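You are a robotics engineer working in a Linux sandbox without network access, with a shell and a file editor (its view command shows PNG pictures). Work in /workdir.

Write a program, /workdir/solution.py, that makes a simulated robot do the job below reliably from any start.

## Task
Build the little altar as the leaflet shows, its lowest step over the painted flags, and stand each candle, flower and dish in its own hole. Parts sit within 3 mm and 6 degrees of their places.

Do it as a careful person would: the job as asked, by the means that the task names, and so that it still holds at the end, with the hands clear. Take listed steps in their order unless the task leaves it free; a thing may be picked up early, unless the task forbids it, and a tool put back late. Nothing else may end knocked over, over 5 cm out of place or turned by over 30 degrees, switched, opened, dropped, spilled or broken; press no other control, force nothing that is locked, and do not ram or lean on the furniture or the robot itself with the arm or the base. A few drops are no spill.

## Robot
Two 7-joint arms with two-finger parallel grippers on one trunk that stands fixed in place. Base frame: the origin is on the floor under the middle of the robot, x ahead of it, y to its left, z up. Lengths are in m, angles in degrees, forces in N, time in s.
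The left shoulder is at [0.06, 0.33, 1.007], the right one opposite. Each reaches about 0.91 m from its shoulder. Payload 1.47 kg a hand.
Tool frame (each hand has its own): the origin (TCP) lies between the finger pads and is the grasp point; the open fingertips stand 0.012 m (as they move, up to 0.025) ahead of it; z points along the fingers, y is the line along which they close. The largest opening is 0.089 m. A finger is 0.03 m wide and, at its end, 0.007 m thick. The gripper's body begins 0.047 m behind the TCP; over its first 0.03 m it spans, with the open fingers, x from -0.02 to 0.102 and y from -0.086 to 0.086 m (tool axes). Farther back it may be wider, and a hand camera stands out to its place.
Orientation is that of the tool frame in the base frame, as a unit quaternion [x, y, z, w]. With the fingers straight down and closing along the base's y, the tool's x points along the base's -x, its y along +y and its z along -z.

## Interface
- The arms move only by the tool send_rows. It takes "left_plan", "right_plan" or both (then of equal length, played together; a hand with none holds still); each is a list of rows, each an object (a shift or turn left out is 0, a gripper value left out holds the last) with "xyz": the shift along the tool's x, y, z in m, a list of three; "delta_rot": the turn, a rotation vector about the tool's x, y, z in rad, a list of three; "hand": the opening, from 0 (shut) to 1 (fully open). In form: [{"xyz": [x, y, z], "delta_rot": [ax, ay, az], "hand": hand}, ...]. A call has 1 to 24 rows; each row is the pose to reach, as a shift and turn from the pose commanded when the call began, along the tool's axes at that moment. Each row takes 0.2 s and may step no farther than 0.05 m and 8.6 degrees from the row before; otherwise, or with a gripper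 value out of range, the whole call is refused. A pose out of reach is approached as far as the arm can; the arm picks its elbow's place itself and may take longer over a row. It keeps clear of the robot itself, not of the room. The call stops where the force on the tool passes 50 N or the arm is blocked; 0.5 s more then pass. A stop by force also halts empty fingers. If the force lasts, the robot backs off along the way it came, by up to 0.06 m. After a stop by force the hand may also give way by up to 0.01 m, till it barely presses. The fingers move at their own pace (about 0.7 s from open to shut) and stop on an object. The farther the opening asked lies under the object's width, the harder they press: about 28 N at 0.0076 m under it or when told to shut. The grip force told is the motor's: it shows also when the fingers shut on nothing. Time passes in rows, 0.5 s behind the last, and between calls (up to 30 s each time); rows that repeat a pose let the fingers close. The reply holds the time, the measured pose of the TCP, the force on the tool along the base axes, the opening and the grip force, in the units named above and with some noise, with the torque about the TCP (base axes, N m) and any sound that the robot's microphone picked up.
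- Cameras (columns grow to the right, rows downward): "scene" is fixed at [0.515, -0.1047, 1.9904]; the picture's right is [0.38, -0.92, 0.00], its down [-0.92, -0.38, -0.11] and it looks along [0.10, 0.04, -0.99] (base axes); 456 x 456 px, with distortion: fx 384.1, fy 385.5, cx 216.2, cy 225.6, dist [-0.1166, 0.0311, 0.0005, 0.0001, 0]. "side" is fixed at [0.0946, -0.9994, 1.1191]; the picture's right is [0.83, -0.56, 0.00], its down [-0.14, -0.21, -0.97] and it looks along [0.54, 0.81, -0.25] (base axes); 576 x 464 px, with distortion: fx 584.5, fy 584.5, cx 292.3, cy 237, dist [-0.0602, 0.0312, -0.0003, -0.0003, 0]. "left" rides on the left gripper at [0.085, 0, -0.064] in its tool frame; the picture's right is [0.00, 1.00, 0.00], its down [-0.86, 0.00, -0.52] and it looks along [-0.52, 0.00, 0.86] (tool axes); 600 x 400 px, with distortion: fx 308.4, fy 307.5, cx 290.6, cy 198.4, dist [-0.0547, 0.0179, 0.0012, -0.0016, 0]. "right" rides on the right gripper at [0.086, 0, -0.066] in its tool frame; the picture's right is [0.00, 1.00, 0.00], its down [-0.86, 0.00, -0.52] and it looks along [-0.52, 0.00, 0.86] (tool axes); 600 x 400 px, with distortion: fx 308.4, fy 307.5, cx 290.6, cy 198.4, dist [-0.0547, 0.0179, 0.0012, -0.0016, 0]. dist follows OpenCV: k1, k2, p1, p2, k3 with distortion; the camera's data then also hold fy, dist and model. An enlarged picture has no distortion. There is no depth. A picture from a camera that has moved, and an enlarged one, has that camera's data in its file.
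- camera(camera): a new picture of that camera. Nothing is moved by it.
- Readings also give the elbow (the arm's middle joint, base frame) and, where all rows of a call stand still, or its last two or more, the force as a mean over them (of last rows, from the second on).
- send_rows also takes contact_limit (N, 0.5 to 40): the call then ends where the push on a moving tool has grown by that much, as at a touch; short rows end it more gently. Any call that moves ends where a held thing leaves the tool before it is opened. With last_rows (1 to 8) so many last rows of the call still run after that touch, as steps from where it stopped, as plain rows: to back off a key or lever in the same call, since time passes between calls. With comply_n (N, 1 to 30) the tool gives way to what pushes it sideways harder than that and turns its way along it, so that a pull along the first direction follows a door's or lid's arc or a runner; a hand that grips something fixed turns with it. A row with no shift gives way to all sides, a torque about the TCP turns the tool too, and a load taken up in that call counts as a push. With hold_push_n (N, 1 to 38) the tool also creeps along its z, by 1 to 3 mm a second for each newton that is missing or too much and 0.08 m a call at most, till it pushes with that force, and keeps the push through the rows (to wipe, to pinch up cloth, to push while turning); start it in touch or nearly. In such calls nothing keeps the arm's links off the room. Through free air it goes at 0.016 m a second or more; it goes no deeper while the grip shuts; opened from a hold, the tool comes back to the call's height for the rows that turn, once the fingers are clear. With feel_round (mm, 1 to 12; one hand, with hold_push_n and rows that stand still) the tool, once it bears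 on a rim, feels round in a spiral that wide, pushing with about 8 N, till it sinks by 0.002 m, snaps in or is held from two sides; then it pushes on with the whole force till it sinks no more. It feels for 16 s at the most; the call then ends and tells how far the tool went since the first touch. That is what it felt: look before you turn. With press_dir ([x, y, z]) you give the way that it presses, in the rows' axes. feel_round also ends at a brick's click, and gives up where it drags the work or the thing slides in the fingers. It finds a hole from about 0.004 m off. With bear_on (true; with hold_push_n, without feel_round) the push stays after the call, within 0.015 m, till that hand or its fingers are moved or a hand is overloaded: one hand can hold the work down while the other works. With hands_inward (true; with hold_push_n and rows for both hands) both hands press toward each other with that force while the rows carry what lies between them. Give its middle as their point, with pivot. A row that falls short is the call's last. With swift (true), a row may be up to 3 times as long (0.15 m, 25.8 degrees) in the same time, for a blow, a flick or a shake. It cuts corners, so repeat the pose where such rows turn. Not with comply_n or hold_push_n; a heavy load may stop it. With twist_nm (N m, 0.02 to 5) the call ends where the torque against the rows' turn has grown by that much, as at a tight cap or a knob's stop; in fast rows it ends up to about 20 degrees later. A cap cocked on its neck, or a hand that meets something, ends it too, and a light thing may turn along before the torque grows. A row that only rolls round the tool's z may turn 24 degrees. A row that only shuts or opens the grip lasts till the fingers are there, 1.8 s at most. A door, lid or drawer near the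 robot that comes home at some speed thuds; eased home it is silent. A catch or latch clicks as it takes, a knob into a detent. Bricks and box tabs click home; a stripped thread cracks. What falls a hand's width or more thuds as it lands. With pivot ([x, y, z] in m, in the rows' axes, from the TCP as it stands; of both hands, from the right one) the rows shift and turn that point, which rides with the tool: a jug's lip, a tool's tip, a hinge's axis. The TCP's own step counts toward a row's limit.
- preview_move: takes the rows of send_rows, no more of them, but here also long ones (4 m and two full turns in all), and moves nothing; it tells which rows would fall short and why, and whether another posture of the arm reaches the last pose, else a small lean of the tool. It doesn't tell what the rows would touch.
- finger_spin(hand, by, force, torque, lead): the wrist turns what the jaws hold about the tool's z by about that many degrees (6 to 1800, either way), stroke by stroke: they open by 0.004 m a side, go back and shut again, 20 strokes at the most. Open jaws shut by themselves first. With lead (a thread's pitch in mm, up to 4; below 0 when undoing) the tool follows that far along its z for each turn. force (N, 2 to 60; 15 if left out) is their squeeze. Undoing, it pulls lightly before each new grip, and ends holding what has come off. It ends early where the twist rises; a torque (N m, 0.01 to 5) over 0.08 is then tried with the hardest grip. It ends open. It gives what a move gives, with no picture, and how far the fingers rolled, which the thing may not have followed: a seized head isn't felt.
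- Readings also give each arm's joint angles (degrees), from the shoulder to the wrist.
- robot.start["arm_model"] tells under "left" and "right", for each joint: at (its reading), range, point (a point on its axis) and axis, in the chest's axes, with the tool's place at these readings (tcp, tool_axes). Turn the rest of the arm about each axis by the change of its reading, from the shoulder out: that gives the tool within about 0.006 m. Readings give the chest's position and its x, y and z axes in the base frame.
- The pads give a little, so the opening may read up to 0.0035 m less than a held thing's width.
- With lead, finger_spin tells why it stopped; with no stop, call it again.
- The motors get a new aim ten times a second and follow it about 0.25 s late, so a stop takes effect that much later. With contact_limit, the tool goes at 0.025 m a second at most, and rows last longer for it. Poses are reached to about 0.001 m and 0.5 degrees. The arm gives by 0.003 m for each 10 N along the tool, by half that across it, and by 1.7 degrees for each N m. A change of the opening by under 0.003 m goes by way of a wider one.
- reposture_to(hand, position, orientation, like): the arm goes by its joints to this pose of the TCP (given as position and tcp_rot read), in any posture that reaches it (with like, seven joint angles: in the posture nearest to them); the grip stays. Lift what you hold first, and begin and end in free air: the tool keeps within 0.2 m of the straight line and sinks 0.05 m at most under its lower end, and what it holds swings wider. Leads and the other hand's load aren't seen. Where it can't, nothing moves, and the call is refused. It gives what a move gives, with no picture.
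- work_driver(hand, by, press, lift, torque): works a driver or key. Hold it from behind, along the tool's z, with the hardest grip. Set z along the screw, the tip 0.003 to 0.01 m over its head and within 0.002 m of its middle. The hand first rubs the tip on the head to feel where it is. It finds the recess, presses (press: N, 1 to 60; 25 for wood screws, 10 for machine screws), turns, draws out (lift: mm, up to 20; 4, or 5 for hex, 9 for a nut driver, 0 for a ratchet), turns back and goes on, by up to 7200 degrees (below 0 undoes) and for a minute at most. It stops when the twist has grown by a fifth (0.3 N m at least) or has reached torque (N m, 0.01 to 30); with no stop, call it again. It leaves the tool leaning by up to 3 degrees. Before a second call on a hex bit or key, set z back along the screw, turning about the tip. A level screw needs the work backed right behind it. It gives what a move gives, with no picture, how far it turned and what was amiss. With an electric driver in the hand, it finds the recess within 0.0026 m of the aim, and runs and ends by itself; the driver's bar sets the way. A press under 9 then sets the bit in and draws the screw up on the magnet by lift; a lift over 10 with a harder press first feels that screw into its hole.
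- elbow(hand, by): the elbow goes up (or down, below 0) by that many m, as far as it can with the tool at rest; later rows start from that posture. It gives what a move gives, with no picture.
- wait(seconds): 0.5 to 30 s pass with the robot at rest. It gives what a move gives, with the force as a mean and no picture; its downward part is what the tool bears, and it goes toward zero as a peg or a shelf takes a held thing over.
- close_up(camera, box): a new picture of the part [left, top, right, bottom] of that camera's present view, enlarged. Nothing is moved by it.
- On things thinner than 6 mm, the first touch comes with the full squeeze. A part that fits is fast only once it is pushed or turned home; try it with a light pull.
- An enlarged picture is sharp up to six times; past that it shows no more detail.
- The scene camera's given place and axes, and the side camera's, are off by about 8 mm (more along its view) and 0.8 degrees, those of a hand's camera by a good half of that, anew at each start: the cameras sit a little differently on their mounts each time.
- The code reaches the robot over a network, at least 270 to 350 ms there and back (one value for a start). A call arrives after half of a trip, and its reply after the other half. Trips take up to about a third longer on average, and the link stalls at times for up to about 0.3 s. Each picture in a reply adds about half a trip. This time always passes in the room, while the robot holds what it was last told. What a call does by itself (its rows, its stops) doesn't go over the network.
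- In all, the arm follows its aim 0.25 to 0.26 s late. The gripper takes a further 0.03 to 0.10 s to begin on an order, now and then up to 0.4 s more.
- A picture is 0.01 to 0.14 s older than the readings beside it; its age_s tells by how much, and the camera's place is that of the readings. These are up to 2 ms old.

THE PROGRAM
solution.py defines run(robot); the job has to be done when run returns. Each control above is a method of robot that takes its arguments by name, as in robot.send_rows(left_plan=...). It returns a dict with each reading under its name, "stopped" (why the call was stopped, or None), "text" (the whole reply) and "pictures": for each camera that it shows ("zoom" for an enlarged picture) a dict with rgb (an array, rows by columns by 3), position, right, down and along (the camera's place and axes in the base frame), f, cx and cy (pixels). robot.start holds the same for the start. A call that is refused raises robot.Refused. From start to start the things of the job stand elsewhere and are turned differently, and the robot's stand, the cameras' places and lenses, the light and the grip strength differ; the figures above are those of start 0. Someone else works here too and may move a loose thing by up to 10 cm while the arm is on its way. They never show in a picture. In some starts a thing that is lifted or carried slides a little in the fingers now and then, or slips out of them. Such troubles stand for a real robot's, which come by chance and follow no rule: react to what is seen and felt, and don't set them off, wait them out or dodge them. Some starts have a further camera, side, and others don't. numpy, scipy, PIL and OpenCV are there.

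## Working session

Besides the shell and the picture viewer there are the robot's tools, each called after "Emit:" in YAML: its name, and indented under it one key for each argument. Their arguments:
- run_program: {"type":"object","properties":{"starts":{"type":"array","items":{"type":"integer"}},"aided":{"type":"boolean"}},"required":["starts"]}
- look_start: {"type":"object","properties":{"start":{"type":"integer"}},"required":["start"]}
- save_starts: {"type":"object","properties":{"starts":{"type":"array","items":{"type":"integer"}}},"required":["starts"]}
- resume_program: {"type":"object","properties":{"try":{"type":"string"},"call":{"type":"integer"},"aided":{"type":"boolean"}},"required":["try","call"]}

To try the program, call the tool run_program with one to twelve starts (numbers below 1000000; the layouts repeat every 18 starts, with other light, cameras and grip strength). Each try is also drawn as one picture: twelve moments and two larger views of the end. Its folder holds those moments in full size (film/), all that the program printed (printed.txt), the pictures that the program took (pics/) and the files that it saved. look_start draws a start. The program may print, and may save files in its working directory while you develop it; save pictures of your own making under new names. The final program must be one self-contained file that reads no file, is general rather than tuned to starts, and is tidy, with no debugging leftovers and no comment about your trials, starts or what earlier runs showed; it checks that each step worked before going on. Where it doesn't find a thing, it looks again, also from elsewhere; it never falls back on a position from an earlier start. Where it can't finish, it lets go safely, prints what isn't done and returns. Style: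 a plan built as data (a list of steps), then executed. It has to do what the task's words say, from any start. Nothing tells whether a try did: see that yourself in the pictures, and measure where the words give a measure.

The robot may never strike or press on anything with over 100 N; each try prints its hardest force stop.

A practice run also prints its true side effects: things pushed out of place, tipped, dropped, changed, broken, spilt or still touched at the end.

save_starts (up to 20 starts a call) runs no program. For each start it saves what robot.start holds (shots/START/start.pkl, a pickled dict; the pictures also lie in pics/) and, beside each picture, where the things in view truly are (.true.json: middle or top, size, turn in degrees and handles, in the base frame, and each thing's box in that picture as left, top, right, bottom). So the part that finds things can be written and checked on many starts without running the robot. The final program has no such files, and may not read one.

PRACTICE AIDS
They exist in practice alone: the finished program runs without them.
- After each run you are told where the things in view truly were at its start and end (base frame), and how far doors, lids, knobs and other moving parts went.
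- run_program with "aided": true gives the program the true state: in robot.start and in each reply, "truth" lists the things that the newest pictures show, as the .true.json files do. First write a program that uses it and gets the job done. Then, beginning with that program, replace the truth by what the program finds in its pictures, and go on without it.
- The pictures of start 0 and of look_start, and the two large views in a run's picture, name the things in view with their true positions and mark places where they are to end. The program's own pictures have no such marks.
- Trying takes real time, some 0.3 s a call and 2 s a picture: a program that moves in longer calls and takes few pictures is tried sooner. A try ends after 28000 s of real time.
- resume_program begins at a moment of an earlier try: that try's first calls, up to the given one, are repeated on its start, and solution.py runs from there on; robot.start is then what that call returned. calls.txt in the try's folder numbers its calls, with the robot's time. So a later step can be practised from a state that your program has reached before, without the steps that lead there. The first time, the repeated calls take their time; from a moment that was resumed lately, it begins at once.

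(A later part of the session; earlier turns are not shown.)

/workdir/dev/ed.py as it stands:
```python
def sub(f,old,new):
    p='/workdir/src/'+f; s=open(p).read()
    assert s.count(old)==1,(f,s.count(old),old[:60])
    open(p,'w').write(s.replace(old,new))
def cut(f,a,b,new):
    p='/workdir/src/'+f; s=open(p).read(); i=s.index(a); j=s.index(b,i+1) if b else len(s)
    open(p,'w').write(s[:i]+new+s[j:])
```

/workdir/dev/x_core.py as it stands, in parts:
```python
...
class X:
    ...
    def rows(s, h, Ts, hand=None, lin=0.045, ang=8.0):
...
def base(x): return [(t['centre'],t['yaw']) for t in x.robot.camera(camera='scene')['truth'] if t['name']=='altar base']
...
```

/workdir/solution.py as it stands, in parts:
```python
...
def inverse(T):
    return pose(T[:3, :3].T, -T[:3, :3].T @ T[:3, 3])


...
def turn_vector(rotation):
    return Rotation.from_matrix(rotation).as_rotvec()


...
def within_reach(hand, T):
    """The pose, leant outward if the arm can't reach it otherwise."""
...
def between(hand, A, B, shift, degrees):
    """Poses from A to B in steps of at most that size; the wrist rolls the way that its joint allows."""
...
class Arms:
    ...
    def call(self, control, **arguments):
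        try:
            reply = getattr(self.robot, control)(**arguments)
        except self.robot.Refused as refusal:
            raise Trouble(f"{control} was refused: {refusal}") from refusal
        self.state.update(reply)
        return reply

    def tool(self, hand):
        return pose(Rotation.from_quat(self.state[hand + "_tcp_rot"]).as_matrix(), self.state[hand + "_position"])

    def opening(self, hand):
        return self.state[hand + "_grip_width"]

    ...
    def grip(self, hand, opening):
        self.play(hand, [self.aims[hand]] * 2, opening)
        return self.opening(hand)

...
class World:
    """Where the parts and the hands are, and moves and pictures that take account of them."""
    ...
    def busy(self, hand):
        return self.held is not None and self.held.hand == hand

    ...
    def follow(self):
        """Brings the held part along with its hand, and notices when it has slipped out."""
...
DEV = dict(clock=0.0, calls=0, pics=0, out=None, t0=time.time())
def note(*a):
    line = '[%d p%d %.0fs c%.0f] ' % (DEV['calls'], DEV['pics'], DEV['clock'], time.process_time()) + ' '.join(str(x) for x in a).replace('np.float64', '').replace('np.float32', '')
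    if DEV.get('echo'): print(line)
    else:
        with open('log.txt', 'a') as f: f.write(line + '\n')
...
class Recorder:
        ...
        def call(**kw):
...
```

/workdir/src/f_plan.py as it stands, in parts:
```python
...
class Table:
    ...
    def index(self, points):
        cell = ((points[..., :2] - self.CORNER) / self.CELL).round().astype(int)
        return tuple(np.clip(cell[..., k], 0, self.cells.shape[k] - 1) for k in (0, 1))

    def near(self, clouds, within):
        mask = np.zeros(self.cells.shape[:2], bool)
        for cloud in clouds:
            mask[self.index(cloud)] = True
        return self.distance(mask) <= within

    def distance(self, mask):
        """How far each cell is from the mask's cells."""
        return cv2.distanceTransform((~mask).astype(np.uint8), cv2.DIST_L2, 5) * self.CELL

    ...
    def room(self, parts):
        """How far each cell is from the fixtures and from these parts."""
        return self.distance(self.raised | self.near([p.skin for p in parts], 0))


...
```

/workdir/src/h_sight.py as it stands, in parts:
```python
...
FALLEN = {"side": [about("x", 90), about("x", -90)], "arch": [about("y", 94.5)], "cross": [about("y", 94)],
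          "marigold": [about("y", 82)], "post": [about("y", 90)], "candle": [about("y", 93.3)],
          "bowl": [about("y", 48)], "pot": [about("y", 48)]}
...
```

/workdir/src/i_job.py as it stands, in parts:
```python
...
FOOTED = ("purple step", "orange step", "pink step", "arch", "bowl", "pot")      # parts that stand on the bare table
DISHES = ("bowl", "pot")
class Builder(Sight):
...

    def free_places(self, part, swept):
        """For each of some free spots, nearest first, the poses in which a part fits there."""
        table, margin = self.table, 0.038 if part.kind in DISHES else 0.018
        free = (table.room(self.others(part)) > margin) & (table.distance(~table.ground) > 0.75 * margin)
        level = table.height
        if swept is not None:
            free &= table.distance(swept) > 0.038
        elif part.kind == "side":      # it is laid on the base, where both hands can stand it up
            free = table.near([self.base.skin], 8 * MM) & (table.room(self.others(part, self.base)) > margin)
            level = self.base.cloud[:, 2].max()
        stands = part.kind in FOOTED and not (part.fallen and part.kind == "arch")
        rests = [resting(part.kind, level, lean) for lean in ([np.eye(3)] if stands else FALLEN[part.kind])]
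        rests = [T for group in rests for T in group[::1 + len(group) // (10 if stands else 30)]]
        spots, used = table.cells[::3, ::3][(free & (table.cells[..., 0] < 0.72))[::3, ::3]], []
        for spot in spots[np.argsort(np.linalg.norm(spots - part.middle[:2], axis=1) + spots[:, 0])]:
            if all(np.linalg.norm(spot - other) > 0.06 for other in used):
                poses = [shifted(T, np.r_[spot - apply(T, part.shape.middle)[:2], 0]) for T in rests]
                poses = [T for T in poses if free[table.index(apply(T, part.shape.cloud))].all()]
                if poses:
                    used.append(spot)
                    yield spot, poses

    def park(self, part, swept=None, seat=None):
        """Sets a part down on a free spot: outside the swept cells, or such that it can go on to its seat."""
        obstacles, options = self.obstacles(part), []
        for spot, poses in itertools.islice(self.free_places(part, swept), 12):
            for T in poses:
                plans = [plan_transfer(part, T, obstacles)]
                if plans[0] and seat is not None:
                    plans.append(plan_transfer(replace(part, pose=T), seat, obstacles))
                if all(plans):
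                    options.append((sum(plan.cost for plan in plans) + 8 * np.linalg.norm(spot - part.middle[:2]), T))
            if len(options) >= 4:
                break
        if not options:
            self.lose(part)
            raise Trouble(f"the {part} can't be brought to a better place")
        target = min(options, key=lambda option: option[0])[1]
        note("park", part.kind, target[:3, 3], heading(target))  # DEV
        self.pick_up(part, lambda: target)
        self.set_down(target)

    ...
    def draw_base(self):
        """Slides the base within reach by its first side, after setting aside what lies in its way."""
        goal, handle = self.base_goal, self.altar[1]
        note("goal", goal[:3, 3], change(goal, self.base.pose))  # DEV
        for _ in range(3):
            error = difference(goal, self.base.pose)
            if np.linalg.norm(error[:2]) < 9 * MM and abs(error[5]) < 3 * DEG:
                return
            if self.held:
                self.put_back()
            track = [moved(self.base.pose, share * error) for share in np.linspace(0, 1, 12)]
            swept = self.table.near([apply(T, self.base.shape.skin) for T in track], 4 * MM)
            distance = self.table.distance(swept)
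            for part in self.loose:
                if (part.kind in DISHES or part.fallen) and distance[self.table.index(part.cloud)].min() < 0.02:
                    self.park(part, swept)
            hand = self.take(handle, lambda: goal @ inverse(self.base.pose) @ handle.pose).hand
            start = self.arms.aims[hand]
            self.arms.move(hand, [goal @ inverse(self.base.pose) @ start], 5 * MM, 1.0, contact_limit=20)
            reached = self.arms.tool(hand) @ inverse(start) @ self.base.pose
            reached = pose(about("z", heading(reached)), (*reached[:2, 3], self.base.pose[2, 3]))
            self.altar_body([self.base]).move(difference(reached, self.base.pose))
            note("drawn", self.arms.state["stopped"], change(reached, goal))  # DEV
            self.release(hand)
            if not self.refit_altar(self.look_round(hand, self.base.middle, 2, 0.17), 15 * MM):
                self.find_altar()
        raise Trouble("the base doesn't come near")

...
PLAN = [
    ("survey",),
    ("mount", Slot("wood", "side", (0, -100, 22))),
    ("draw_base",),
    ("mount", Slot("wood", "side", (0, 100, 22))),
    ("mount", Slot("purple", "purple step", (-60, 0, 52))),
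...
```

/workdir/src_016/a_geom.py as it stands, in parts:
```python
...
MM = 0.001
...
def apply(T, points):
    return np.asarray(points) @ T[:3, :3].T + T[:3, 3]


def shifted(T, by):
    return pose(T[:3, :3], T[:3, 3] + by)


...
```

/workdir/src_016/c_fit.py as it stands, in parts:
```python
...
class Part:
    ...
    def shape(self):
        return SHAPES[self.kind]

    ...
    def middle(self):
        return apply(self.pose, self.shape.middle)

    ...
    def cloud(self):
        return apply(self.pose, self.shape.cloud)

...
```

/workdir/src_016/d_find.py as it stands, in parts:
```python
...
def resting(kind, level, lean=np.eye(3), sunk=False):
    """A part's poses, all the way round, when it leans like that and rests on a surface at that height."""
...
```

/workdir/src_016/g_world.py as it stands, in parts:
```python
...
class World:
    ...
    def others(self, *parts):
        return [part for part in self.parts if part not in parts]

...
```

```bash
cd /workdir && export OMP_NUM_THREADS=1; cat > /tmp/e.py <<'EOF'
exec(open('dev/ed.py').read())
cut('i_job.py','    def free_places','    def park','''    def free_places(self, part, swept):
        """For each of some free spots, nearest first, the poses in which a part fits there."""
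        table, margin = self.table, 0.038 if part.kind in DISHES else 0.018
        if part.kind == "side" and swept is None:      # it is laid on the base, where both hands can stand it up
            level, free = self.base.cloud[:, 2].max(), table.room(self.others(part, self.base)) > margin
            borne = table.distance(~table.near([self.base.skin], 8 * MM)) > 0.05
        else:
            level, borne = table.height, table.cells[..., 0] < 0.72
            free = (table.room(self.others(part)) > margin) & (table.distance(~table.ground) > 0.75 * margin)
        if swept is not None:
            free &= table.distance(swept) > 0.038
        stands = part.kind in FOOTED and not (part.fallen and part.kind == "arch")
        rests = [resting(part.kind, level, lean) for lean in ([np.eye(3)] if stands else FALLEN[part.kind])]
        rests = [T for group in rests for T in group[::1 + len(group) // (10 if stands else 30)]]
        spots, used = table.cells[::3, ::3][(free & borne)[::3, ::3]], []
        for spot in spots[np.argsort(np.linalg.norm(spots - part.middle[:2], axis=1) + spots[:, 0])]:
            if all(np.linalg.norm(spot - other) > 0.06 for other in used):
                poses = [shifted(T, np.r_[spot - apply(T, part.shape.middle)[:2], 0]) for T in rests]
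                poses = [T for T in poses if free[table.index(apply(T, part.shape.cloud))].all()]
                if poses:
                    used.append(spot)
                    yield spot, poses

''')
EOF
python3 /tmp/e.py; python3 /tmp/t.py
```

```text
-90 [0.847, -0.228, 0.764] base far
  picks 4 direct False
[0 p0 0s c8] park side [ 0.67 -0.64  0.74] 2.535211267605632
  PLAN right 3.5 56 <0.789 -0.263 0.786 yaw5 lean12 sp43 q[ 0 46  0]> <0.604 -0.629 0.766 yaw3 lean12 sp145 q[ 13  31 -43]>
  7s
base near
  picks 4 direct False
[0 p0 0s c13] park side [ 0.59 -0.08  0.77] 17.74647887323945
  PLAN right 6.6 56 <0.789 -0.263 0.786 yaw5 lean12 sp43 q[ 0 46  0]> <0.531 -0.091 0.788 yaw18 lean12 sp246 q[-5 21 14]>
  PLAN right 10.7 60 <0.625 0.014 0.790 yaw-72 lean36 sp12 q[-32  86 123]> <0.684 0.017 0.844 yaw-90 lean-54 sp70 q[67 58 65]>
  6s
90 [0.847, -0.21, 0.764] base far
  picks 3 direct False
[0 p0 0s c15] park side [ 0.65 -0.56  0.74] 17.74647887323945
  PLAN right 9.3 56 <0.783 -0.185 0.788 yaw5 lean12 sp37 q[-2 48  8]> <0.596 -0.586 0.768 yaw18 lean12 sp164 q[ 16  31 -59]>
  2s
base near
  picks 2 direct False
[0 p0 0s c31] park side [0.59 0.05 0.77] -27.887323943661954
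  PLAN right 8.8 56 <0.783 -0.185 0.786 yaw5 lean12 sp37 q[-2 48  8]> <0.528 0.071 0.788 yaw-28 lean12 sp124 q[-16  44  83]>
  PLAN left 10.4 60 <0.602 -0.049 0.790 yaw62 lean36 sp27 q[-35  78 121]> <0.684 0.063 0.844 yaw90 lean-54 sp84 q[64 62 61]>
  16s
90 [0.847, -0.39, 0.744] base far
  picks 2 direct False
[0 p0 0s c32] park side [ 0.65 -0.56  0.74] 17.74647887323945
  PLAN right 2.7 56 <0.783 -0.365 0.766 yaw5 lean12 sp50 q[  2  43 -10]> <0.596 -0.586 0.766 yaw18 lean12 sp164 q[ 16  31 -59]>
  2s
base near
  picks 2 direct False
[0 p0 0s c52] park side [0.59 0.05 0.77] -27.887323943661954
  PLAN right 4.3 56 <0.783 -0.365 0.766 yaw5 lean12 sp50 q[  2  43 -10]> <0.528 0.071 0.788 yaw-28 lean12 sp124 q[-16  44  83]>
  PLAN left 10.4 60 <0.602 -0.049 0.790 yaw62 lean36 sp27 q[-35  78 121]> <0.684 0.063 0.844 yaw90 lean-54 sp84 q[64 62 61]>
  20s
-90 [0.83, -0.08, 0.766] base far
  picks 6 direct False
[0 p0 0s c60] park side [ 0.67 -0.64  0.74] 2.535211267605632
  PLAN right 10.9 56 <0.772 -0.115 0.788 yaw5 lean12 sp30 q[-3 50 14]> <0.604 -0.629 0.766 yaw3 lean12 sp145 q[ 13  31 -43]>
  9s
base near
  picks 2 direct False
[0 p0 0s c74] park side [ 0.64 -0.04  0.77] 78.59154929577466
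  PLAN right 13.1 56 <0.772 -0.115 0.790 yaw5 lean12 sp30 q[-3 50 14]> <0.621 -0.098 0.790 yaw79 lean12 sp142 q[ 16  39 -71]>
  PLAN right 9.5 60 <0.574 0.035 0.789 yaw-11 lean45 sp160 q[-79  36 123]> <0.684 0.017 0.845 yaw-90 lean-45 sp67 q[56 54 75]>
  14s
runs/015_start207 [ 0.75 -0.14  0.76] 72.487810357912 71.40257611962272 [ 0.63 -0.06  0.74]
  picks 16 direct True
[0 p0 0s c88] park side [ 0.66 -0.07  0.77] 48.16901408450707
  PLAN right 9.3 60 <0.735 -0.074 0.794 yaw-19 lean7 sp27 q[-6 59 43]> <0.638 0.027 0.788 yaw-42 lean25 sp64 q[-31  54  98]>
  PLAN right 9.0 60 <0.635 0.030 0.787 yaw-42 lean54 sp59 q[-61  67 123]> <0.688 0.017 0.845 yaw-91 lean-36 sp59 q[43 53 86]>
  14s
runs/015_start211 [ 0.81 -0.17  0.75] 91.60968963246128 90.92651221162932 [ 0.63 -0.06  0.74]
  picks 0 direct False
   the wood side can't be brought to a better place
  8s
```

```bash
cd /workdir && export OMP_NUM_THREADS=1; cat > /tmp/e.py <<'EOF'
exec(open('dev/ed.py').read())
sub('i_job.py','''                if (part.kind in DISHES or part.fallen) and distance[self.table.index(part.cloud)].min() < 0.02:
''','''                movable = part.kind in DISHES or (part.fallen and self.setbacks < 3)
                if movable and distance[self.table.index(part.cloud)].min() < 0.02:
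''')
EOF
python3 /tmp/e.py; cat > dev/drop2.py <<'EOF'

# ---- DEV: let one side go early in its carry
del PLAN[4:-1]
_travel = World.travel
def _dropping(self, hand, goal, opening=None):
    if 'drop' not in DEV:
        rng = np.random.default_rng(int(np.asarray(self.arms.robot.start['pictures']['scene']['rgb'], np.int64).sum()))
        DEV['drop'] = [rng.integers(2), rng.integers(0, 8)]
    if self.busy(hand) and self.held.part.kind == 'side' and DEV['drop'][0] == len(self.mounted):
        DEV['drop'][0] = None
        way = self.way(hand, goal, self.arms.opening(hand))[0]
        poses = [within_reach(hand, T) for A, B in zip([self.arms.aims[hand]] + way, way) for T in between(hand, A, B, 0.03, 7)]
        n = min(DEV['drop'][1], len(poses) - 2); rows = []
        for k, T in enumerate(poses[:n + 2]):
            step = inverse(self.arms.aims[hand]) @ T
            rows.append({"xyz": step[:3, 3].tolist(), "delta_rot": turn_vector(step[:3, :3]).tolist(), "hand": 0.14 if k >= n else 0})
        self.arms.call('send_rows', **{hand + '_plan': rows}); self.arms.aims[hand] = self.arms.tool(hand)
        note('DROP', len(self.mounted), n, self.arms.tool(hand)[:3, 3])
        self.arms.grip(hand, 0); self.follow()
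    return _travel(self, hand, goal, opening)
World.travel = _dropping
EOF
./build.sh dev; cat dev/drop2.py >> solution.py
```

```text
1970 solution.py
```

Emit:
run_program:
  starts: [221,222,223,224,225,226,227,228,229,230]
  aided: true

```text
start 221: the program ran to its end; ended at 532 s after 204 calls; force stops 0; side effects: none; picture: runs/019_start221/film.png
truly, at the start (base frame, m): altar base middle [0.775, -0.053, 0.751], turned -78.0 degrees; stepped side middle [0.845, -0.272, 0.8], turned -90.0 degrees; stepped side middle [0.845, -0.328, 0.8], turned -90.0 degrees; altar step middle [0.758, 0.167, 0.756], turned 4.0 degrees; altar step middle [0.76, 0.393, 0.754], turned -4.0 degrees; altar step middle [0.72, 0.299, 0.756], turned -1.0 degrees; wooden cross middle [0.695, -0.32, 0.799], turned -90.0 degrees; arch post middle [0.645, -0.27, 0.791], turned -90.0 degrees; potted marigold middle [0.695, -0.27, 0.772], turned -90.0 degrees; altar candle middle [0.645, -0.32, 0.773], turned -90.0 degrees; altar candle middle [0.595, -0.32, 0.773], turned -90.0 degrees; gourd bowl middle [0.602, 0.009, 0.753], turned -79.0 degrees; arch post middle [0.645, -0.37, 0.791], turned -90.0 degrees; potted marigold middle [0.695, -0.37, 0.772], turned -90.0 degrees; altar candle middle [0.595, -0.27, 0.773], turned -90.0 degrees; altar candle middle [0.595, -0.37, 0.773], turned -90.0 degrees
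truly, at the end (base frame, m): altar base middle [0.626, -0.059, 0.751], turned -91.0 degrees; stepped side middle [0.901, -0.082, 0.744], turned 148.0 degrees; stepped side middle [0.625, -0.159, 0.802], turned -91.0 degrees; altar step middle [0.758, 0.167, 0.756], turned 4.0 degrees; altar step middle [0.76, 0.393, 0.754], turned -4.0 degrees; altar step middle [0.72, 0.299, 0.756], turned -1.0 degrees; wooden cross middle [0.695, -0.32, 0.799], turned -90.0 degrees; arch post middle [0.645, -0.27, 0.791], turned -90.0 degrees; potted marigold middle [0.695, -0.27, 0.772], turned -90.0 degrees; altar candle middle [0.645, -0.32, 0.773], turned -90.0 degrees; altar candle middle [0.595, -0.32, 0.773], turned -90.0 degrees; gourd bowl middle [0.569, 0.207, 0.753], turned -57.0 degrees; arch post middle [0.645, -0.37, 0.791], turned -90.0 degrees; potted marigold middle [0.695, -0.37, 0.772], turned -90.0 degrees; altar candle middle [0.595, -0.27, 0.773], turned -90.0 degrees; altar candle middle [0.595, -0.37, 0.773], turned -90.0 degrees
Stopped, because the wood side can't be brought to a better place. Not done:
   mount wood side at (0, 100, 22)

start 222: the program ran to its end; ended at 590 s after 208 calls; force stops 0; side effects: none; picture: runs/019_start222/film.png
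truly, at the start (base frame, m): altar base middle [0.796, -0.059, 0.751], turned -74.0 degrees; stepped side middle [0.845, -0.272, 0.8], turned -90.0 degrees; stepped side middle [0.845, -0.328, 0.8], turned -90.0 degrees; altar step middle [0.755, 0.159, 0.756], turned 0.0 degrees; altar step middle [0.74, 0.347, 0.756], turned 0.0 degrees; altar step middle [0.778, 0.248, 0.756], turned -4.0 degrees; wooden cross middle [0.695, -0.32, 0.799], turned -90.0 degrees; arch post middle [0.645, -0.27, 0.791], turned -90.0 degrees; potted marigold middle [0.695, -0.27, 0.772], turned -90.0 degrees; altar candle middle [0.645, -0.32, 0.773], turned -90.0 degrees; altar candle middle [0.595, -0.32, 0.773], turned -90.0 degrees; gourd bowl middle [0.593, 0.06, 0.753], turned -71.0 degrees; arch post middle [0.645, -0.37, 0.791], turned -90.0 degrees; potted marigold middle [0.695, -0.37, 0.772], turned -90.0 degrees; altar candle middle [0.595, -0.27, 0.773], turned -90.0 degrees; altar candle middle [0.595, -0.37, 0.773], turned -90.0 degrees
truly, at the end (base frame, m): altar base middle [0.628, -0.06, 0.751], turned -91.0 degrees; stepped side middle [0.8, -0.182, 0.744], turned -98.0 degrees; stepped side middle [0.626, -0.16, 0.802], turned -90.0 degrees; altar step middle [0.755, 0.159, 0.756], turned 0.0 degrees; altar step middle [0.74, 0.347, 0.756], turned 0.0 degrees; altar step middle [0.778, 0.248, 0.756], turned -4.0 degrees; wooden cross middle [0.695, -0.32, 0.799], turned -90.0 degrees; arch post middle [0.645, -0.27, 0.791], turned -90.0 degrees; potted marigold middle [0.695, -0.27, 0.772], turned -90.0 degrees; altar candle middle [0.645, -0.32, 0.773], turned -90.0 degrees; altar candle middle [0.595, -0.32, 0.773], turned -90.0 degrees; gourd bowl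 middle [0.579, 0.245, 0.753], turned -56.0 degrees; arch post middle [0.645, -0.37, 0.791], turned -90.0 degrees; potted marigold middle [0.695, -0.37, 0.772], turned -90.0 degrees; altar candle middle [0.595, -0.27, 0.773], turned -90.0 degrees; altar candle middle [0.595, -0.37, 0.773], turned -90.0 degrees
Stopped, because the wood side can't be brought to a better place. Not done:
   mount wood side at (0, 100, 22)

start 223: the program ran to its end; ended at 418 s after 173 calls; force stops 0; side effects: none; picture: runs/019_start223/film.png
truly, at the start (base frame, m): altar base middle [0.745, -0.062, 0.751], turned -92.0 degrees; stepped side middle [0.845, -0.272, 0.8], turned -90.0 degrees; stepped side middle [0.845, -0.328, 0.8], turned -90.0 degrees; altar step middle [0.744, 0.166, 0.756], turned 5.0 degrees; altar step middle [0.705, 0.368, 0.756], turned -1.0 degrees; altar step middle [0.755, 0.258, 0.756], turned 0.0 degrees; wooden cross middle [0.695, -0.32, 0.799], turned -90.0 degrees; arch post middle [0.645, -0.27, 0.791], turned -90.0 degrees; potted marigold middle [0.695, -0.27, 0.772], turned -90.0 degrees; altar candle middle [0.645, -0.32, 0.773], turned -90.0 degrees; altar candle middle [0.595, -0.32, 0.773], turned -90.0 degrees; gourd bowl middle [0.574, 0.074, 0.753], turned -88.0 degrees; arch post middle [0.645, -0.37, 0.791], turned -90.0 degrees; potted marigold middle [0.695, -0.37, 0.772], turned -90.0 degrees; altar candle middle [0.595, -0.27, 0.773], turned -90.0 degrees; altar candle middle [0.595, -0.37, 0.773], turned -90.0 degrees
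truly, at the end (base frame, m): altar base middle [0.628, -0.06, 0.751], turned -91.0 degrees; stepped side middle [0.63, 0.04, 0.802], turned -91.0 degrees; stepped side middle [0.626, -0.16, 0.802], turned -91.0 degrees; altar step middle [0.744, 0.166, 0.756], turned 5.0 degrees; altar step middle [0.705, 0.368, 0.756], turned -1.0 degrees; altar step middle [0.755, 0.258, 0.756], turned 0.0 degrees; wooden cross middle [0.695, -0.32, 0.799], turned -90.0 degrees; arch post middle [0.645, -0.27, 0.791], turned -90.0 degrees; potted marigold middle [0.695, -0.27, 0.772], turned -90.0 degrees; altar candle middle [0.645, -0.32, 0.773], turned -90.0 degrees; altar candle middle [0.595, -0.32, 0.773], turned -90.0 degrees; gourd bowl middle [0.581, 0.461, 0.753], turned -43.0 degrees; arch post middle [0.645, -0.37, 0.791], turned -90.0 degrees; potted marigold middle [0.695, -0.37, 0.772], turned -90.0 degrees; altar candle middle [0.595, -0.27, 0.773], turned -90.0 degrees; altar candle middle [0.595, -0.37, 0.773], turned -90.0 degrees
The altar is built.

start 224: the program ran to its end; ended at 434 s after 175 calls; force stops 0; side effects: none; picture: runs/019_start224/film.png
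truly, at the start (base frame, m): altar base middle [0.742, -0.051, 0.751], turned -92.0 degrees; stepped side middle [0.845, -0.272, 0.8], turned -90.0 degrees; stepped side middle [0.845, -0.328, 0.8], turned -90.0 degrees; altar step middle [0.719, 0.174, 0.756], turned 2.0 degrees; altar step middle [0.758, 0.364, 0.756], turned -1.0 degrees; altar step middle [0.686, 0.281, 0.756], turned 1.0 degrees; wooden cross middle [0.695, -0.32, 0.799], turned -90.0 degrees; arch post middle [0.645, -0.27, 0.791], turned -90.0 degrees; potted marigold middle [0.695, -0.27, 0.772], turned -90.0 degrees; altar candle middle [0.645, -0.32, 0.773], turned -90.0 degrees; altar candle middle [0.595, -0.32, 0.773], turned -90.0 degrees; gourd bowl middle [0.576, 0.095, 0.753], turned -76.0 degrees; arch post middle [0.645, -0.37, 0.791], turned -90.0 degrees; potted marigold middle [0.695, -0.37, 0.772], turned -90.0 degrees; altar candle middle [0.595, -0.27, 0.773], turned -90.0 degrees; altar candle middle [0.595, -0.37, 0.773], turned -90.0 degrees
truly, at the end (base frame, m): altar base middle [0.628, -0.044, 0.751], turned -91.0 degrees; stepped side middle [0.63, 0.056, 0.802], turned -91.0 degrees; stepped side middle [0.626, -0.144, 0.802], turned -91.0 degrees; altar step middle [0.719, 0.174, 0.756], turned 2.0 degrees; altar step middle [0.758, 0.364, 0.756], turned -1.0 degrees; altar step middle [0.686, 0.281, 0.756], turned 1.0 degrees; wooden cross middle [0.695, -0.32, 0.799], turned -90.0 degrees; arch post middle [0.645, -0.27, 0.791], turned -90.0 degrees; potted marigold middle [0.695, -0.27, 0.772], turned -90.0 degrees; altar candle middle [0.645, -0.32, 0.773], turned -90.0 degrees; altar candle middle [0.595, -0.32, 0.773], turned -90.0 degrees; gourd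 bowl middle [0.57, 0.435, 0.753], turned -32.0 degrees; arch post middle [0.645, -0.37, 0.791], turned -90.0 degrees; potted marigold middle [0.695, -0.37, 0.772], turned -90.0 degrees; altar candle middle [0.595, -0.27, 0.773], turned -90.0 degrees; altar candle middle [0.595, -0.37, 0.773], turned -90.0 degrees
The altar is built.

start 225: the program ran to its end; ended at 650 s after 209 calls; force stops 0; side effects: none; picture: runs/019_start225/film.png
truly, at the start (base frame, m): altar base middle [0.79, -0.072, 0.751], turned -94.0 degrees; stepped side middle [0.845, -0.272, 0.8], turned -90.0 degrees; stepped side middle [0.845, -0.328, 0.8], turned -90.0 degrees; altar step middle [0.685, 0.164, 0.754], turned -2.0 degrees; altar step middle [0.737, 0.369, 0.756], turned 1.0 degrees; altar step middle [0.702, 0.254, 0.756], turned -4.0 degrees; wooden cross middle [0.695, -0.32, 0.799], turned -90.0 degrees; arch post middle [0.645, -0.27, 0.791], turned -90.0 degrees; potted marigold middle [0.695, -0.27, 0.772], turned -90.0 degrees; altar candle middle [0.645, -0.32, 0.773], turned -90.0 degrees; altar candle middle [0.595, -0.32, 0.773], turned -90.0 degrees; gourd bowl middle [0.601, 0.089, 0.753], turned -76.0 degrees; arch post middle [0.645, -0.37, 0.791], turned -90.0 degrees; potted marigold middle [0.695, -0.37, 0.772], turned -90.0 degrees; altar candle middle [0.595, -0.27, 0.773], turned -90.0 degrees; altar candle middle [0.595, -0.37, 0.773], turned -90.0 degrees
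truly, at the end (base frame, m): altar base middle [0.627, -0.06, 0.751], turned -91.0 degrees; stepped side middle [0.812, -0.19, 0.744], turned 36.0 degrees; stepped side middle [0.626, -0.16, 0.802], turned -91.0 degrees; altar step middle [0.685, 0.164, 0.754], turned -2.0 degrees; altar step middle [0.737, 0.369, 0.756], turned 1.0 degrees; altar step middle [0.702, 0.254, 0.756], turned -4.0 degrees; wooden cross middle [0.695, -0.32, 0.799], turned -90.0 degrees; arch post middle [0.645, -0.27, 0.791], turned -90.0 degrees; potted marigold middle [0.695, -0.27, 0.772], turned -90.0 degrees; altar candle middle [0.645, -0.32, 0.773], turned -90.0 degrees; altar candle middle [0.595, -0.32, 0.773], turned -90.0 degrees; gourd bowl middle [0.571, 0.448, 0.753], turned -33.0 degrees; arch post middle [0.645, -0.37, 0.791], turned -90.0 degrees; potted marigold middle [0.695, -0.37, 0.772], turned -90.0 degrees; altar candle middle [0.595, -0.27, 0.773], turned -90.0 degrees; altar candle middle [0.595, -0.37, 0.773], turned -90.0 degrees
Stopped, because the wood side can't be brought to a better place. Not done:
   mount wood side at (0, 100, 22)

start 226: the program ran to its end; ended at 477 s after 186 calls; force stops 0; side effects: none; picture: runs/019_start226/film.png
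truly, at the start (base frame, m): altar base middle [0.785, -0.04, 0.751], turned -75.0 degrees; stepped side middle [0.845, -0.272, 0.8], turned -90.0 degrees; stepped side middle [0.845, -0.328, 0.8], turned -90.0 degrees; altar step middle [0.74, 0.173, 0.756], turned 0.0 degrees; altar step middle [0.745, 0.373, 0.756], turned 0.0 degrees; altar step middle [0.705, 0.267, 0.756], turned -2.0 degrees; wooden cross middle [0.695, -0.32, 0.799], turned -90.0 degrees; arch post middle [0.645, -0.27, 0.791], turned -90.0 degrees; potted marigold middle [0.695, -0.27, 0.772], turned -90.0 degrees; altar candle middle [0.645, -0.32, 0.773], turned -90.0 degrees; altar candle middle [0.595, -0.32, 0.773], turned -90.0 degrees; gourd bowl middle [0.568, 0.025, 0.753], turned -85.0 degrees; arch post middle [0.645, -0.37, 0.791], turned -90.0 degrees; potted marigold middle [0.695, -0.37, 0.772], turned -90.0 degrees; altar candle middle [0.595, -0.27, 0.773], turned -90.0 degrees; altar candle middle [0.595, -0.37, 0.773], turned -90.0 degrees
truly, at the end (base frame, m): altar base middle [0.628, -0.061, 0.751], turned -90.0 degrees; stepped side middle [0.626, -0.161, 0.802], turned -90.0 degrees; stepped side middle [0.628, 0.039, 0.802], turned -90.0 degrees; altar step middle [0.74, 0.173, 0.756], turned 0.0 degrees; altar step middle [0.745, 0.373, 0.756], turned 0.0 degrees; altar step middle [0.705, 0.267, 0.756], turned -2.0 degrees; wooden cross middle [0.695, -0.32, 0.799], turned -90.0 degrees; arch post middle [0.645, -0.27, 0.791], turned -90.0 degrees; potted marigold middle [0.695, -0.27, 0.772], turned -90.0 degrees; altar candle middle [0.645, -0.32, 0.773], turned -90.0 degrees; altar candle middle [0.595, -0.32, 0.773], turned -90.0 degrees; gourd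 bowl middle [0.582, 0.461, 0.753], turned -40.0 degrees; arch post middle [0.645, -0.37, 0.791], turned -90.0 degrees; potted marigold middle [0.695, -0.37, 0.772], turned -90.0 degrees; altar candle middle [0.595, -0.27, 0.773], turned -90.0 degrees; altar candle middle [0.595, -0.37, 0.773], turned -90.0 degrees
The altar is built.

start 227: the program ran to its end; ended at 406 s after 172 calls; force stops 0; side effects: none; picture: runs/019_start227/film.png
truly, at the start (base frame, m): altar base middle [0.742, -0.088, 0.751], turned -91.0 degrees; stepped side middle [0.845, -0.272, 0.8], turned -90.0 degrees; stepped side middle [0.845, -0.328, 0.8], turned -90.0 degrees; altar step middle [0.735, 0.17, 0.756], turned -1.0 degrees; altar step middle [0.761, 0.374, 0.756], turned 3.0 degrees; altar step middle [0.687, 0.249, 0.756], turned 0.0 degrees; wooden cross middle [0.695, -0.32, 0.799], turned -90.0 degrees; arch post middle [0.645, -0.27, 0.791], turned -90.0 degrees; potted marigold middle [0.695, -0.27, 0.772], turned -90.0 degrees; altar candle middle [0.645, -0.32, 0.773], turned -90.0 degrees; altar candle middle [0.595, -0.32, 0.773], turned -90.0 degrees; gourd bowl middle [0.571, 0.011, 0.753], turned -106.0 degrees; arch post middle [0.645, -0.37, 0.791], turned -90.0 degrees; potted marigold middle [0.695, -0.37, 0.772], turned -90.0 degrees; altar candle middle [0.595, -0.27, 0.773], turned -90.0 degrees; altar candle middle [0.595, -0.37, 0.773], turned -90.0 degrees
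truly, at the end (base frame, m): altar base middle [0.632, -0.06, 0.751], turned -91.0 degrees; stepped side middle [0.634, 0.04, 0.802], turned -91.0 degrees; stepped side middle [0.629, -0.16, 0.802], turned -91.0 degrees; altar step middle [0.735, 0.17, 0.756], turned -1.0 degrees; altar step middle [0.761, 0.374, 0.756], turned 3.0 degrees; altar step middle [0.687, 0.249, 0.756], turned 0.0 degrees; wooden cross middle [0.695, -0.32, 0.799], turned -90.0 degrees; arch post middle [0.645, -0.27, 0.791], turned -90.0 degrees; potted marigold middle [0.695, -0.27, 0.772], turned -90.0 degrees; altar candle middle [0.645, -0.32, 0.773], turned -90.0 degrees; altar candle middle [0.595, -0.32, 0.773], turned -90.0 degrees; gourd bowl middle [0.58, 0.449, 0.753], turned -54.0 degrees; arch post middle [0.645, -0.37, 0.791], turned -90.0 degrees; potted marigold middle [0.695, -0.37, 0.772], turned -90.0 degrees; altar candle middle [0.595, -0.27, 0.773], turned -90.0 degrees; altar candle middle [0.595, -0.37, 0.773], turned -90.0 degrees
The altar is built.

start 228: the program ran to its end; ended at 417 s after 171 calls; force stops 0; side effects: none; picture: runs/019_start228/film.png
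truly, at the start (base frame, m): altar base middle [0.79, -0.064, 0.751], turned -95.0 degrees; stepped side middle [0.845, -0.272, 0.8], turned -90.0 degrees; stepped side middle [0.845, -0.328, 0.8], turned -90.0 degrees; altar step middle [0.741, 0.164, 0.756], turned 2.0 degrees; altar step middle [0.666, 0.378, 0.756], turned -6.0 degrees; altar step middle [0.698, 0.281, 0.756], turned 3.0 degrees; wooden cross middle [0.695, -0.32, 0.799], turned -90.0 degrees; arch post middle [0.645, -0.27, 0.791], turned -90.0 degrees; potted marigold middle [0.695, -0.27, 0.772], turned -90.0 degrees; altar candle middle [0.645, -0.32, 0.773], turned -90.0 degrees; altar candle middle [0.595, -0.32, 0.773], turned -90.0 degrees; gourd bowl middle [0.608, 0.044, 0.753], turned -84.0 degrees; arch post middle [0.645, -0.37, 0.791], turned -90.0 degrees; potted marigold middle [0.695, -0.37, 0.772], turned -90.0 degrees; altar candle middle [0.595, -0.27, 0.773], turned -90.0 degrees; altar candle middle [0.595, -0.37, 0.773], turned -90.0 degrees
truly, at the end (base frame, m): altar base middle [0.628, -0.06, 0.751], turned -91.0 degrees; stepped side middle [0.63, 0.04, 0.802], turned -91.0 degrees; stepped side middle [0.626, -0.16, 0.802], turned -91.0 degrees; altar step middle [0.741, 0.164, 0.756], turned 2.0 degrees; altar step middle [0.666, 0.378, 0.756], turned -6.0 degrees; altar step middle [0.698, 0.281, 0.756], turned 3.0 degrees; wooden cross middle [0.695, -0.32, 0.799], turned -90.0 degrees; arch post middle [0.645, -0.27, 0.791], turned -90.0 degrees; potted marigold middle [0.695, -0.27, 0.772], turned -90.0 degrees; altar candle middle [0.645, -0.32, 0.773], turned -90.0 degrees; altar candle middle [0.595, -0.32, 0.773], turned -90.0 degrees; gourd bowl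 middle [0.631, 0.473, 0.753], turned -41.0 degrees; arch post middle [0.645, -0.37, 0.791], turned -90.0 degrees; potted marigold middle [0.695, -0.37, 0.772], turned -90.0 degrees; altar candle middle [0.595, -0.27, 0.773], turned -90.0 degrees; altar candle middle [0.595, -0.37, 0.773], turned -90.0 degrees
The altar is built.

start 229: the program ran to its end; ended at 447 s after 170 calls; force stops 0; side effects: none; picture: runs/019_start229/film.png
truly, at the start (base frame, m): altar base middle [0.759, -0.037, 0.751], turned -90.0 degrees; stepped side middle [0.845, -0.272, 0.8], turned -90.0 degrees; stepped side middle [0.845, -0.328, 0.8], turned -90.0 degrees; altar step middle [0.702, 0.164, 0.756], turned 4.0 degrees; altar step middle [0.737, 0.391, 0.754], turned 5.0 degrees; altar step middle [0.701, 0.266, 0.756], turned 0.0 degrees; wooden cross middle [0.695, -0.32, 0.799], turned -90.0 degrees; arch post middle [0.645, -0.27, 0.791], turned -90.0 degrees; potted marigold middle [0.695, -0.27, 0.772], turned -90.0 degrees; altar candle middle [0.645, -0.32, 0.773], turned -90.0 degrees; altar candle middle [0.595, -0.32, 0.773], turned -90.0 degrees; gourd bowl middle [0.61, 0.059, 0.753], turned -83.0 degrees; arch post middle [0.645, -0.37, 0.791], turned -90.0 degrees; potted marigold middle [0.695, -0.37, 0.772], turned -90.0 degrees; altar candle middle [0.595, -0.27, 0.773], turned -90.0 degrees; altar candle middle [0.595, -0.37, 0.773], turned -90.0 degrees
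truly, at the end (base frame, m): altar base middle [0.626, -0.059, 0.751], turned -91.0 degrees; stepped side middle [0.628, 0.041, 0.802], turned -91.0 degrees; stepped side middle [0.625, -0.159, 0.802], turned -91.0 degrees; altar step middle [0.702, 0.164, 0.756], turned 4.0 degrees; altar step middle [0.737, 0.391, 0.754], turned 5.0 degrees; altar step middle [0.701, 0.266, 0.756], turned 0.0 degrees; wooden cross middle [0.695, -0.32, 0.799], turned -90.0 degrees; arch post middle [0.645, -0.27, 0.791], turned -90.0 degrees; potted marigold middle [0.695, -0.27, 0.772], turned -90.0 degrees; altar candle middle [0.645, -0.32, 0.773], turned -90.0 degrees; altar candle middle [0.595, -0.32, 0.773], turned -90.0 degrees; gourd bowl middle [0.57, 0.472, 0.753], turned -44.0 degrees; arch post middle [0.645, -0.37, 0.791], turned -90.0 degrees; potted marigold middle [0.695, -0.37, 0.772], turned -90.0 degrees; altar candle middle [0.595, -0.27, 0.773], turned -90.0 degrees; altar candle middle [0.595, -0.37, 0.773], turned -90.0 degrees
The altar is built.

start 230: the program ran to its end; ended at 414 s after 172 calls; force stops 0; side effects: none; picture: runs/019_start230/film.png
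truly, at the start (base frame, m): altar base middle [0.772, -0.058, 0.751], turned -77.0 degrees; stepped side middle [0.845, -0.272, 0.8], turned -90.0 degrees; stepped side middle [0.845, -0.328, 0.8], turned -90.0 degrees; altar step middle [0.719, 0.17, 0.756], turned 1.0 degrees; altar step middle [0.736, 0.343, 0.756], turned 0.0 degrees; altar step middle [0.72, 0.263, 0.756], turned 2.0 degrees; wooden cross middle [0.695, -0.32, 0.799], turned -90.0 degrees; arch post middle [0.645, -0.27, 0.791], turned -90.0 degrees; potted marigold middle [0.695, -0.27, 0.772], turned -90.0 degrees; altar candle middle [0.645, -0.32, 0.773], turned -90.0 degrees; altar candle middle [0.595, -0.32, 0.773], turned -90.0 degrees; gourd bowl middle [0.588, -0.004, 0.753], turned -91.0 degrees; arch post middle [0.645, -0.37, 0.791], turned -90.0 degrees; potted marigold middle [0.695, -0.37, 0.772], turned -90.0 degrees; altar candle middle [0.595, -0.27, 0.773], turned -90.0 degrees; altar candle middle [0.595, -0.37, 0.773], turned -90.0 degrees
truly, at the end (base frame, m): altar base middle [0.626, -0.059, 0.751], turned -90.0 degrees; stepped side middle [0.627, 0.041, 0.802], turned -90.0 degrees; stepped side middle [0.625, -0.159, 0.802], turned -90.0 degrees; altar step middle [0.719, 0.17, 0.756], turned 1.0 degrees; altar step middle [0.736, 0.343, 0.756], turned 0.0 degrees; altar step middle [0.72, 0.263, 0.756], turned 2.0 degrees; wooden cross middle [0.695, -0.32, 0.799], turned -90.0 degrees; arch post middle [0.645, -0.27, 0.791], turned -90.0 degrees; potted marigold middle [0.695, -0.27, 0.772], turned -90.0 degrees; altar candle middle [0.645, -0.32, 0.773], turned -90.0 degrees; altar candle middle [0.595, -0.32, 0.773], turned -90.0 degrees; gourd bowl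 middle [0.571, 0.436, 0.753], turned -44.0 degrees; arch post middle [0.645, -0.37, 0.791], turned -90.0 degrees; potted marigold middle [0.695, -0.37, 0.772], turned -90.0 degrees; altar candle middle [0.595, -0.27, 0.773], turned -90.0 degrees; altar candle middle [0.595, -0.37, 0.773], turned -90.0 degrees
The altar is built.
```

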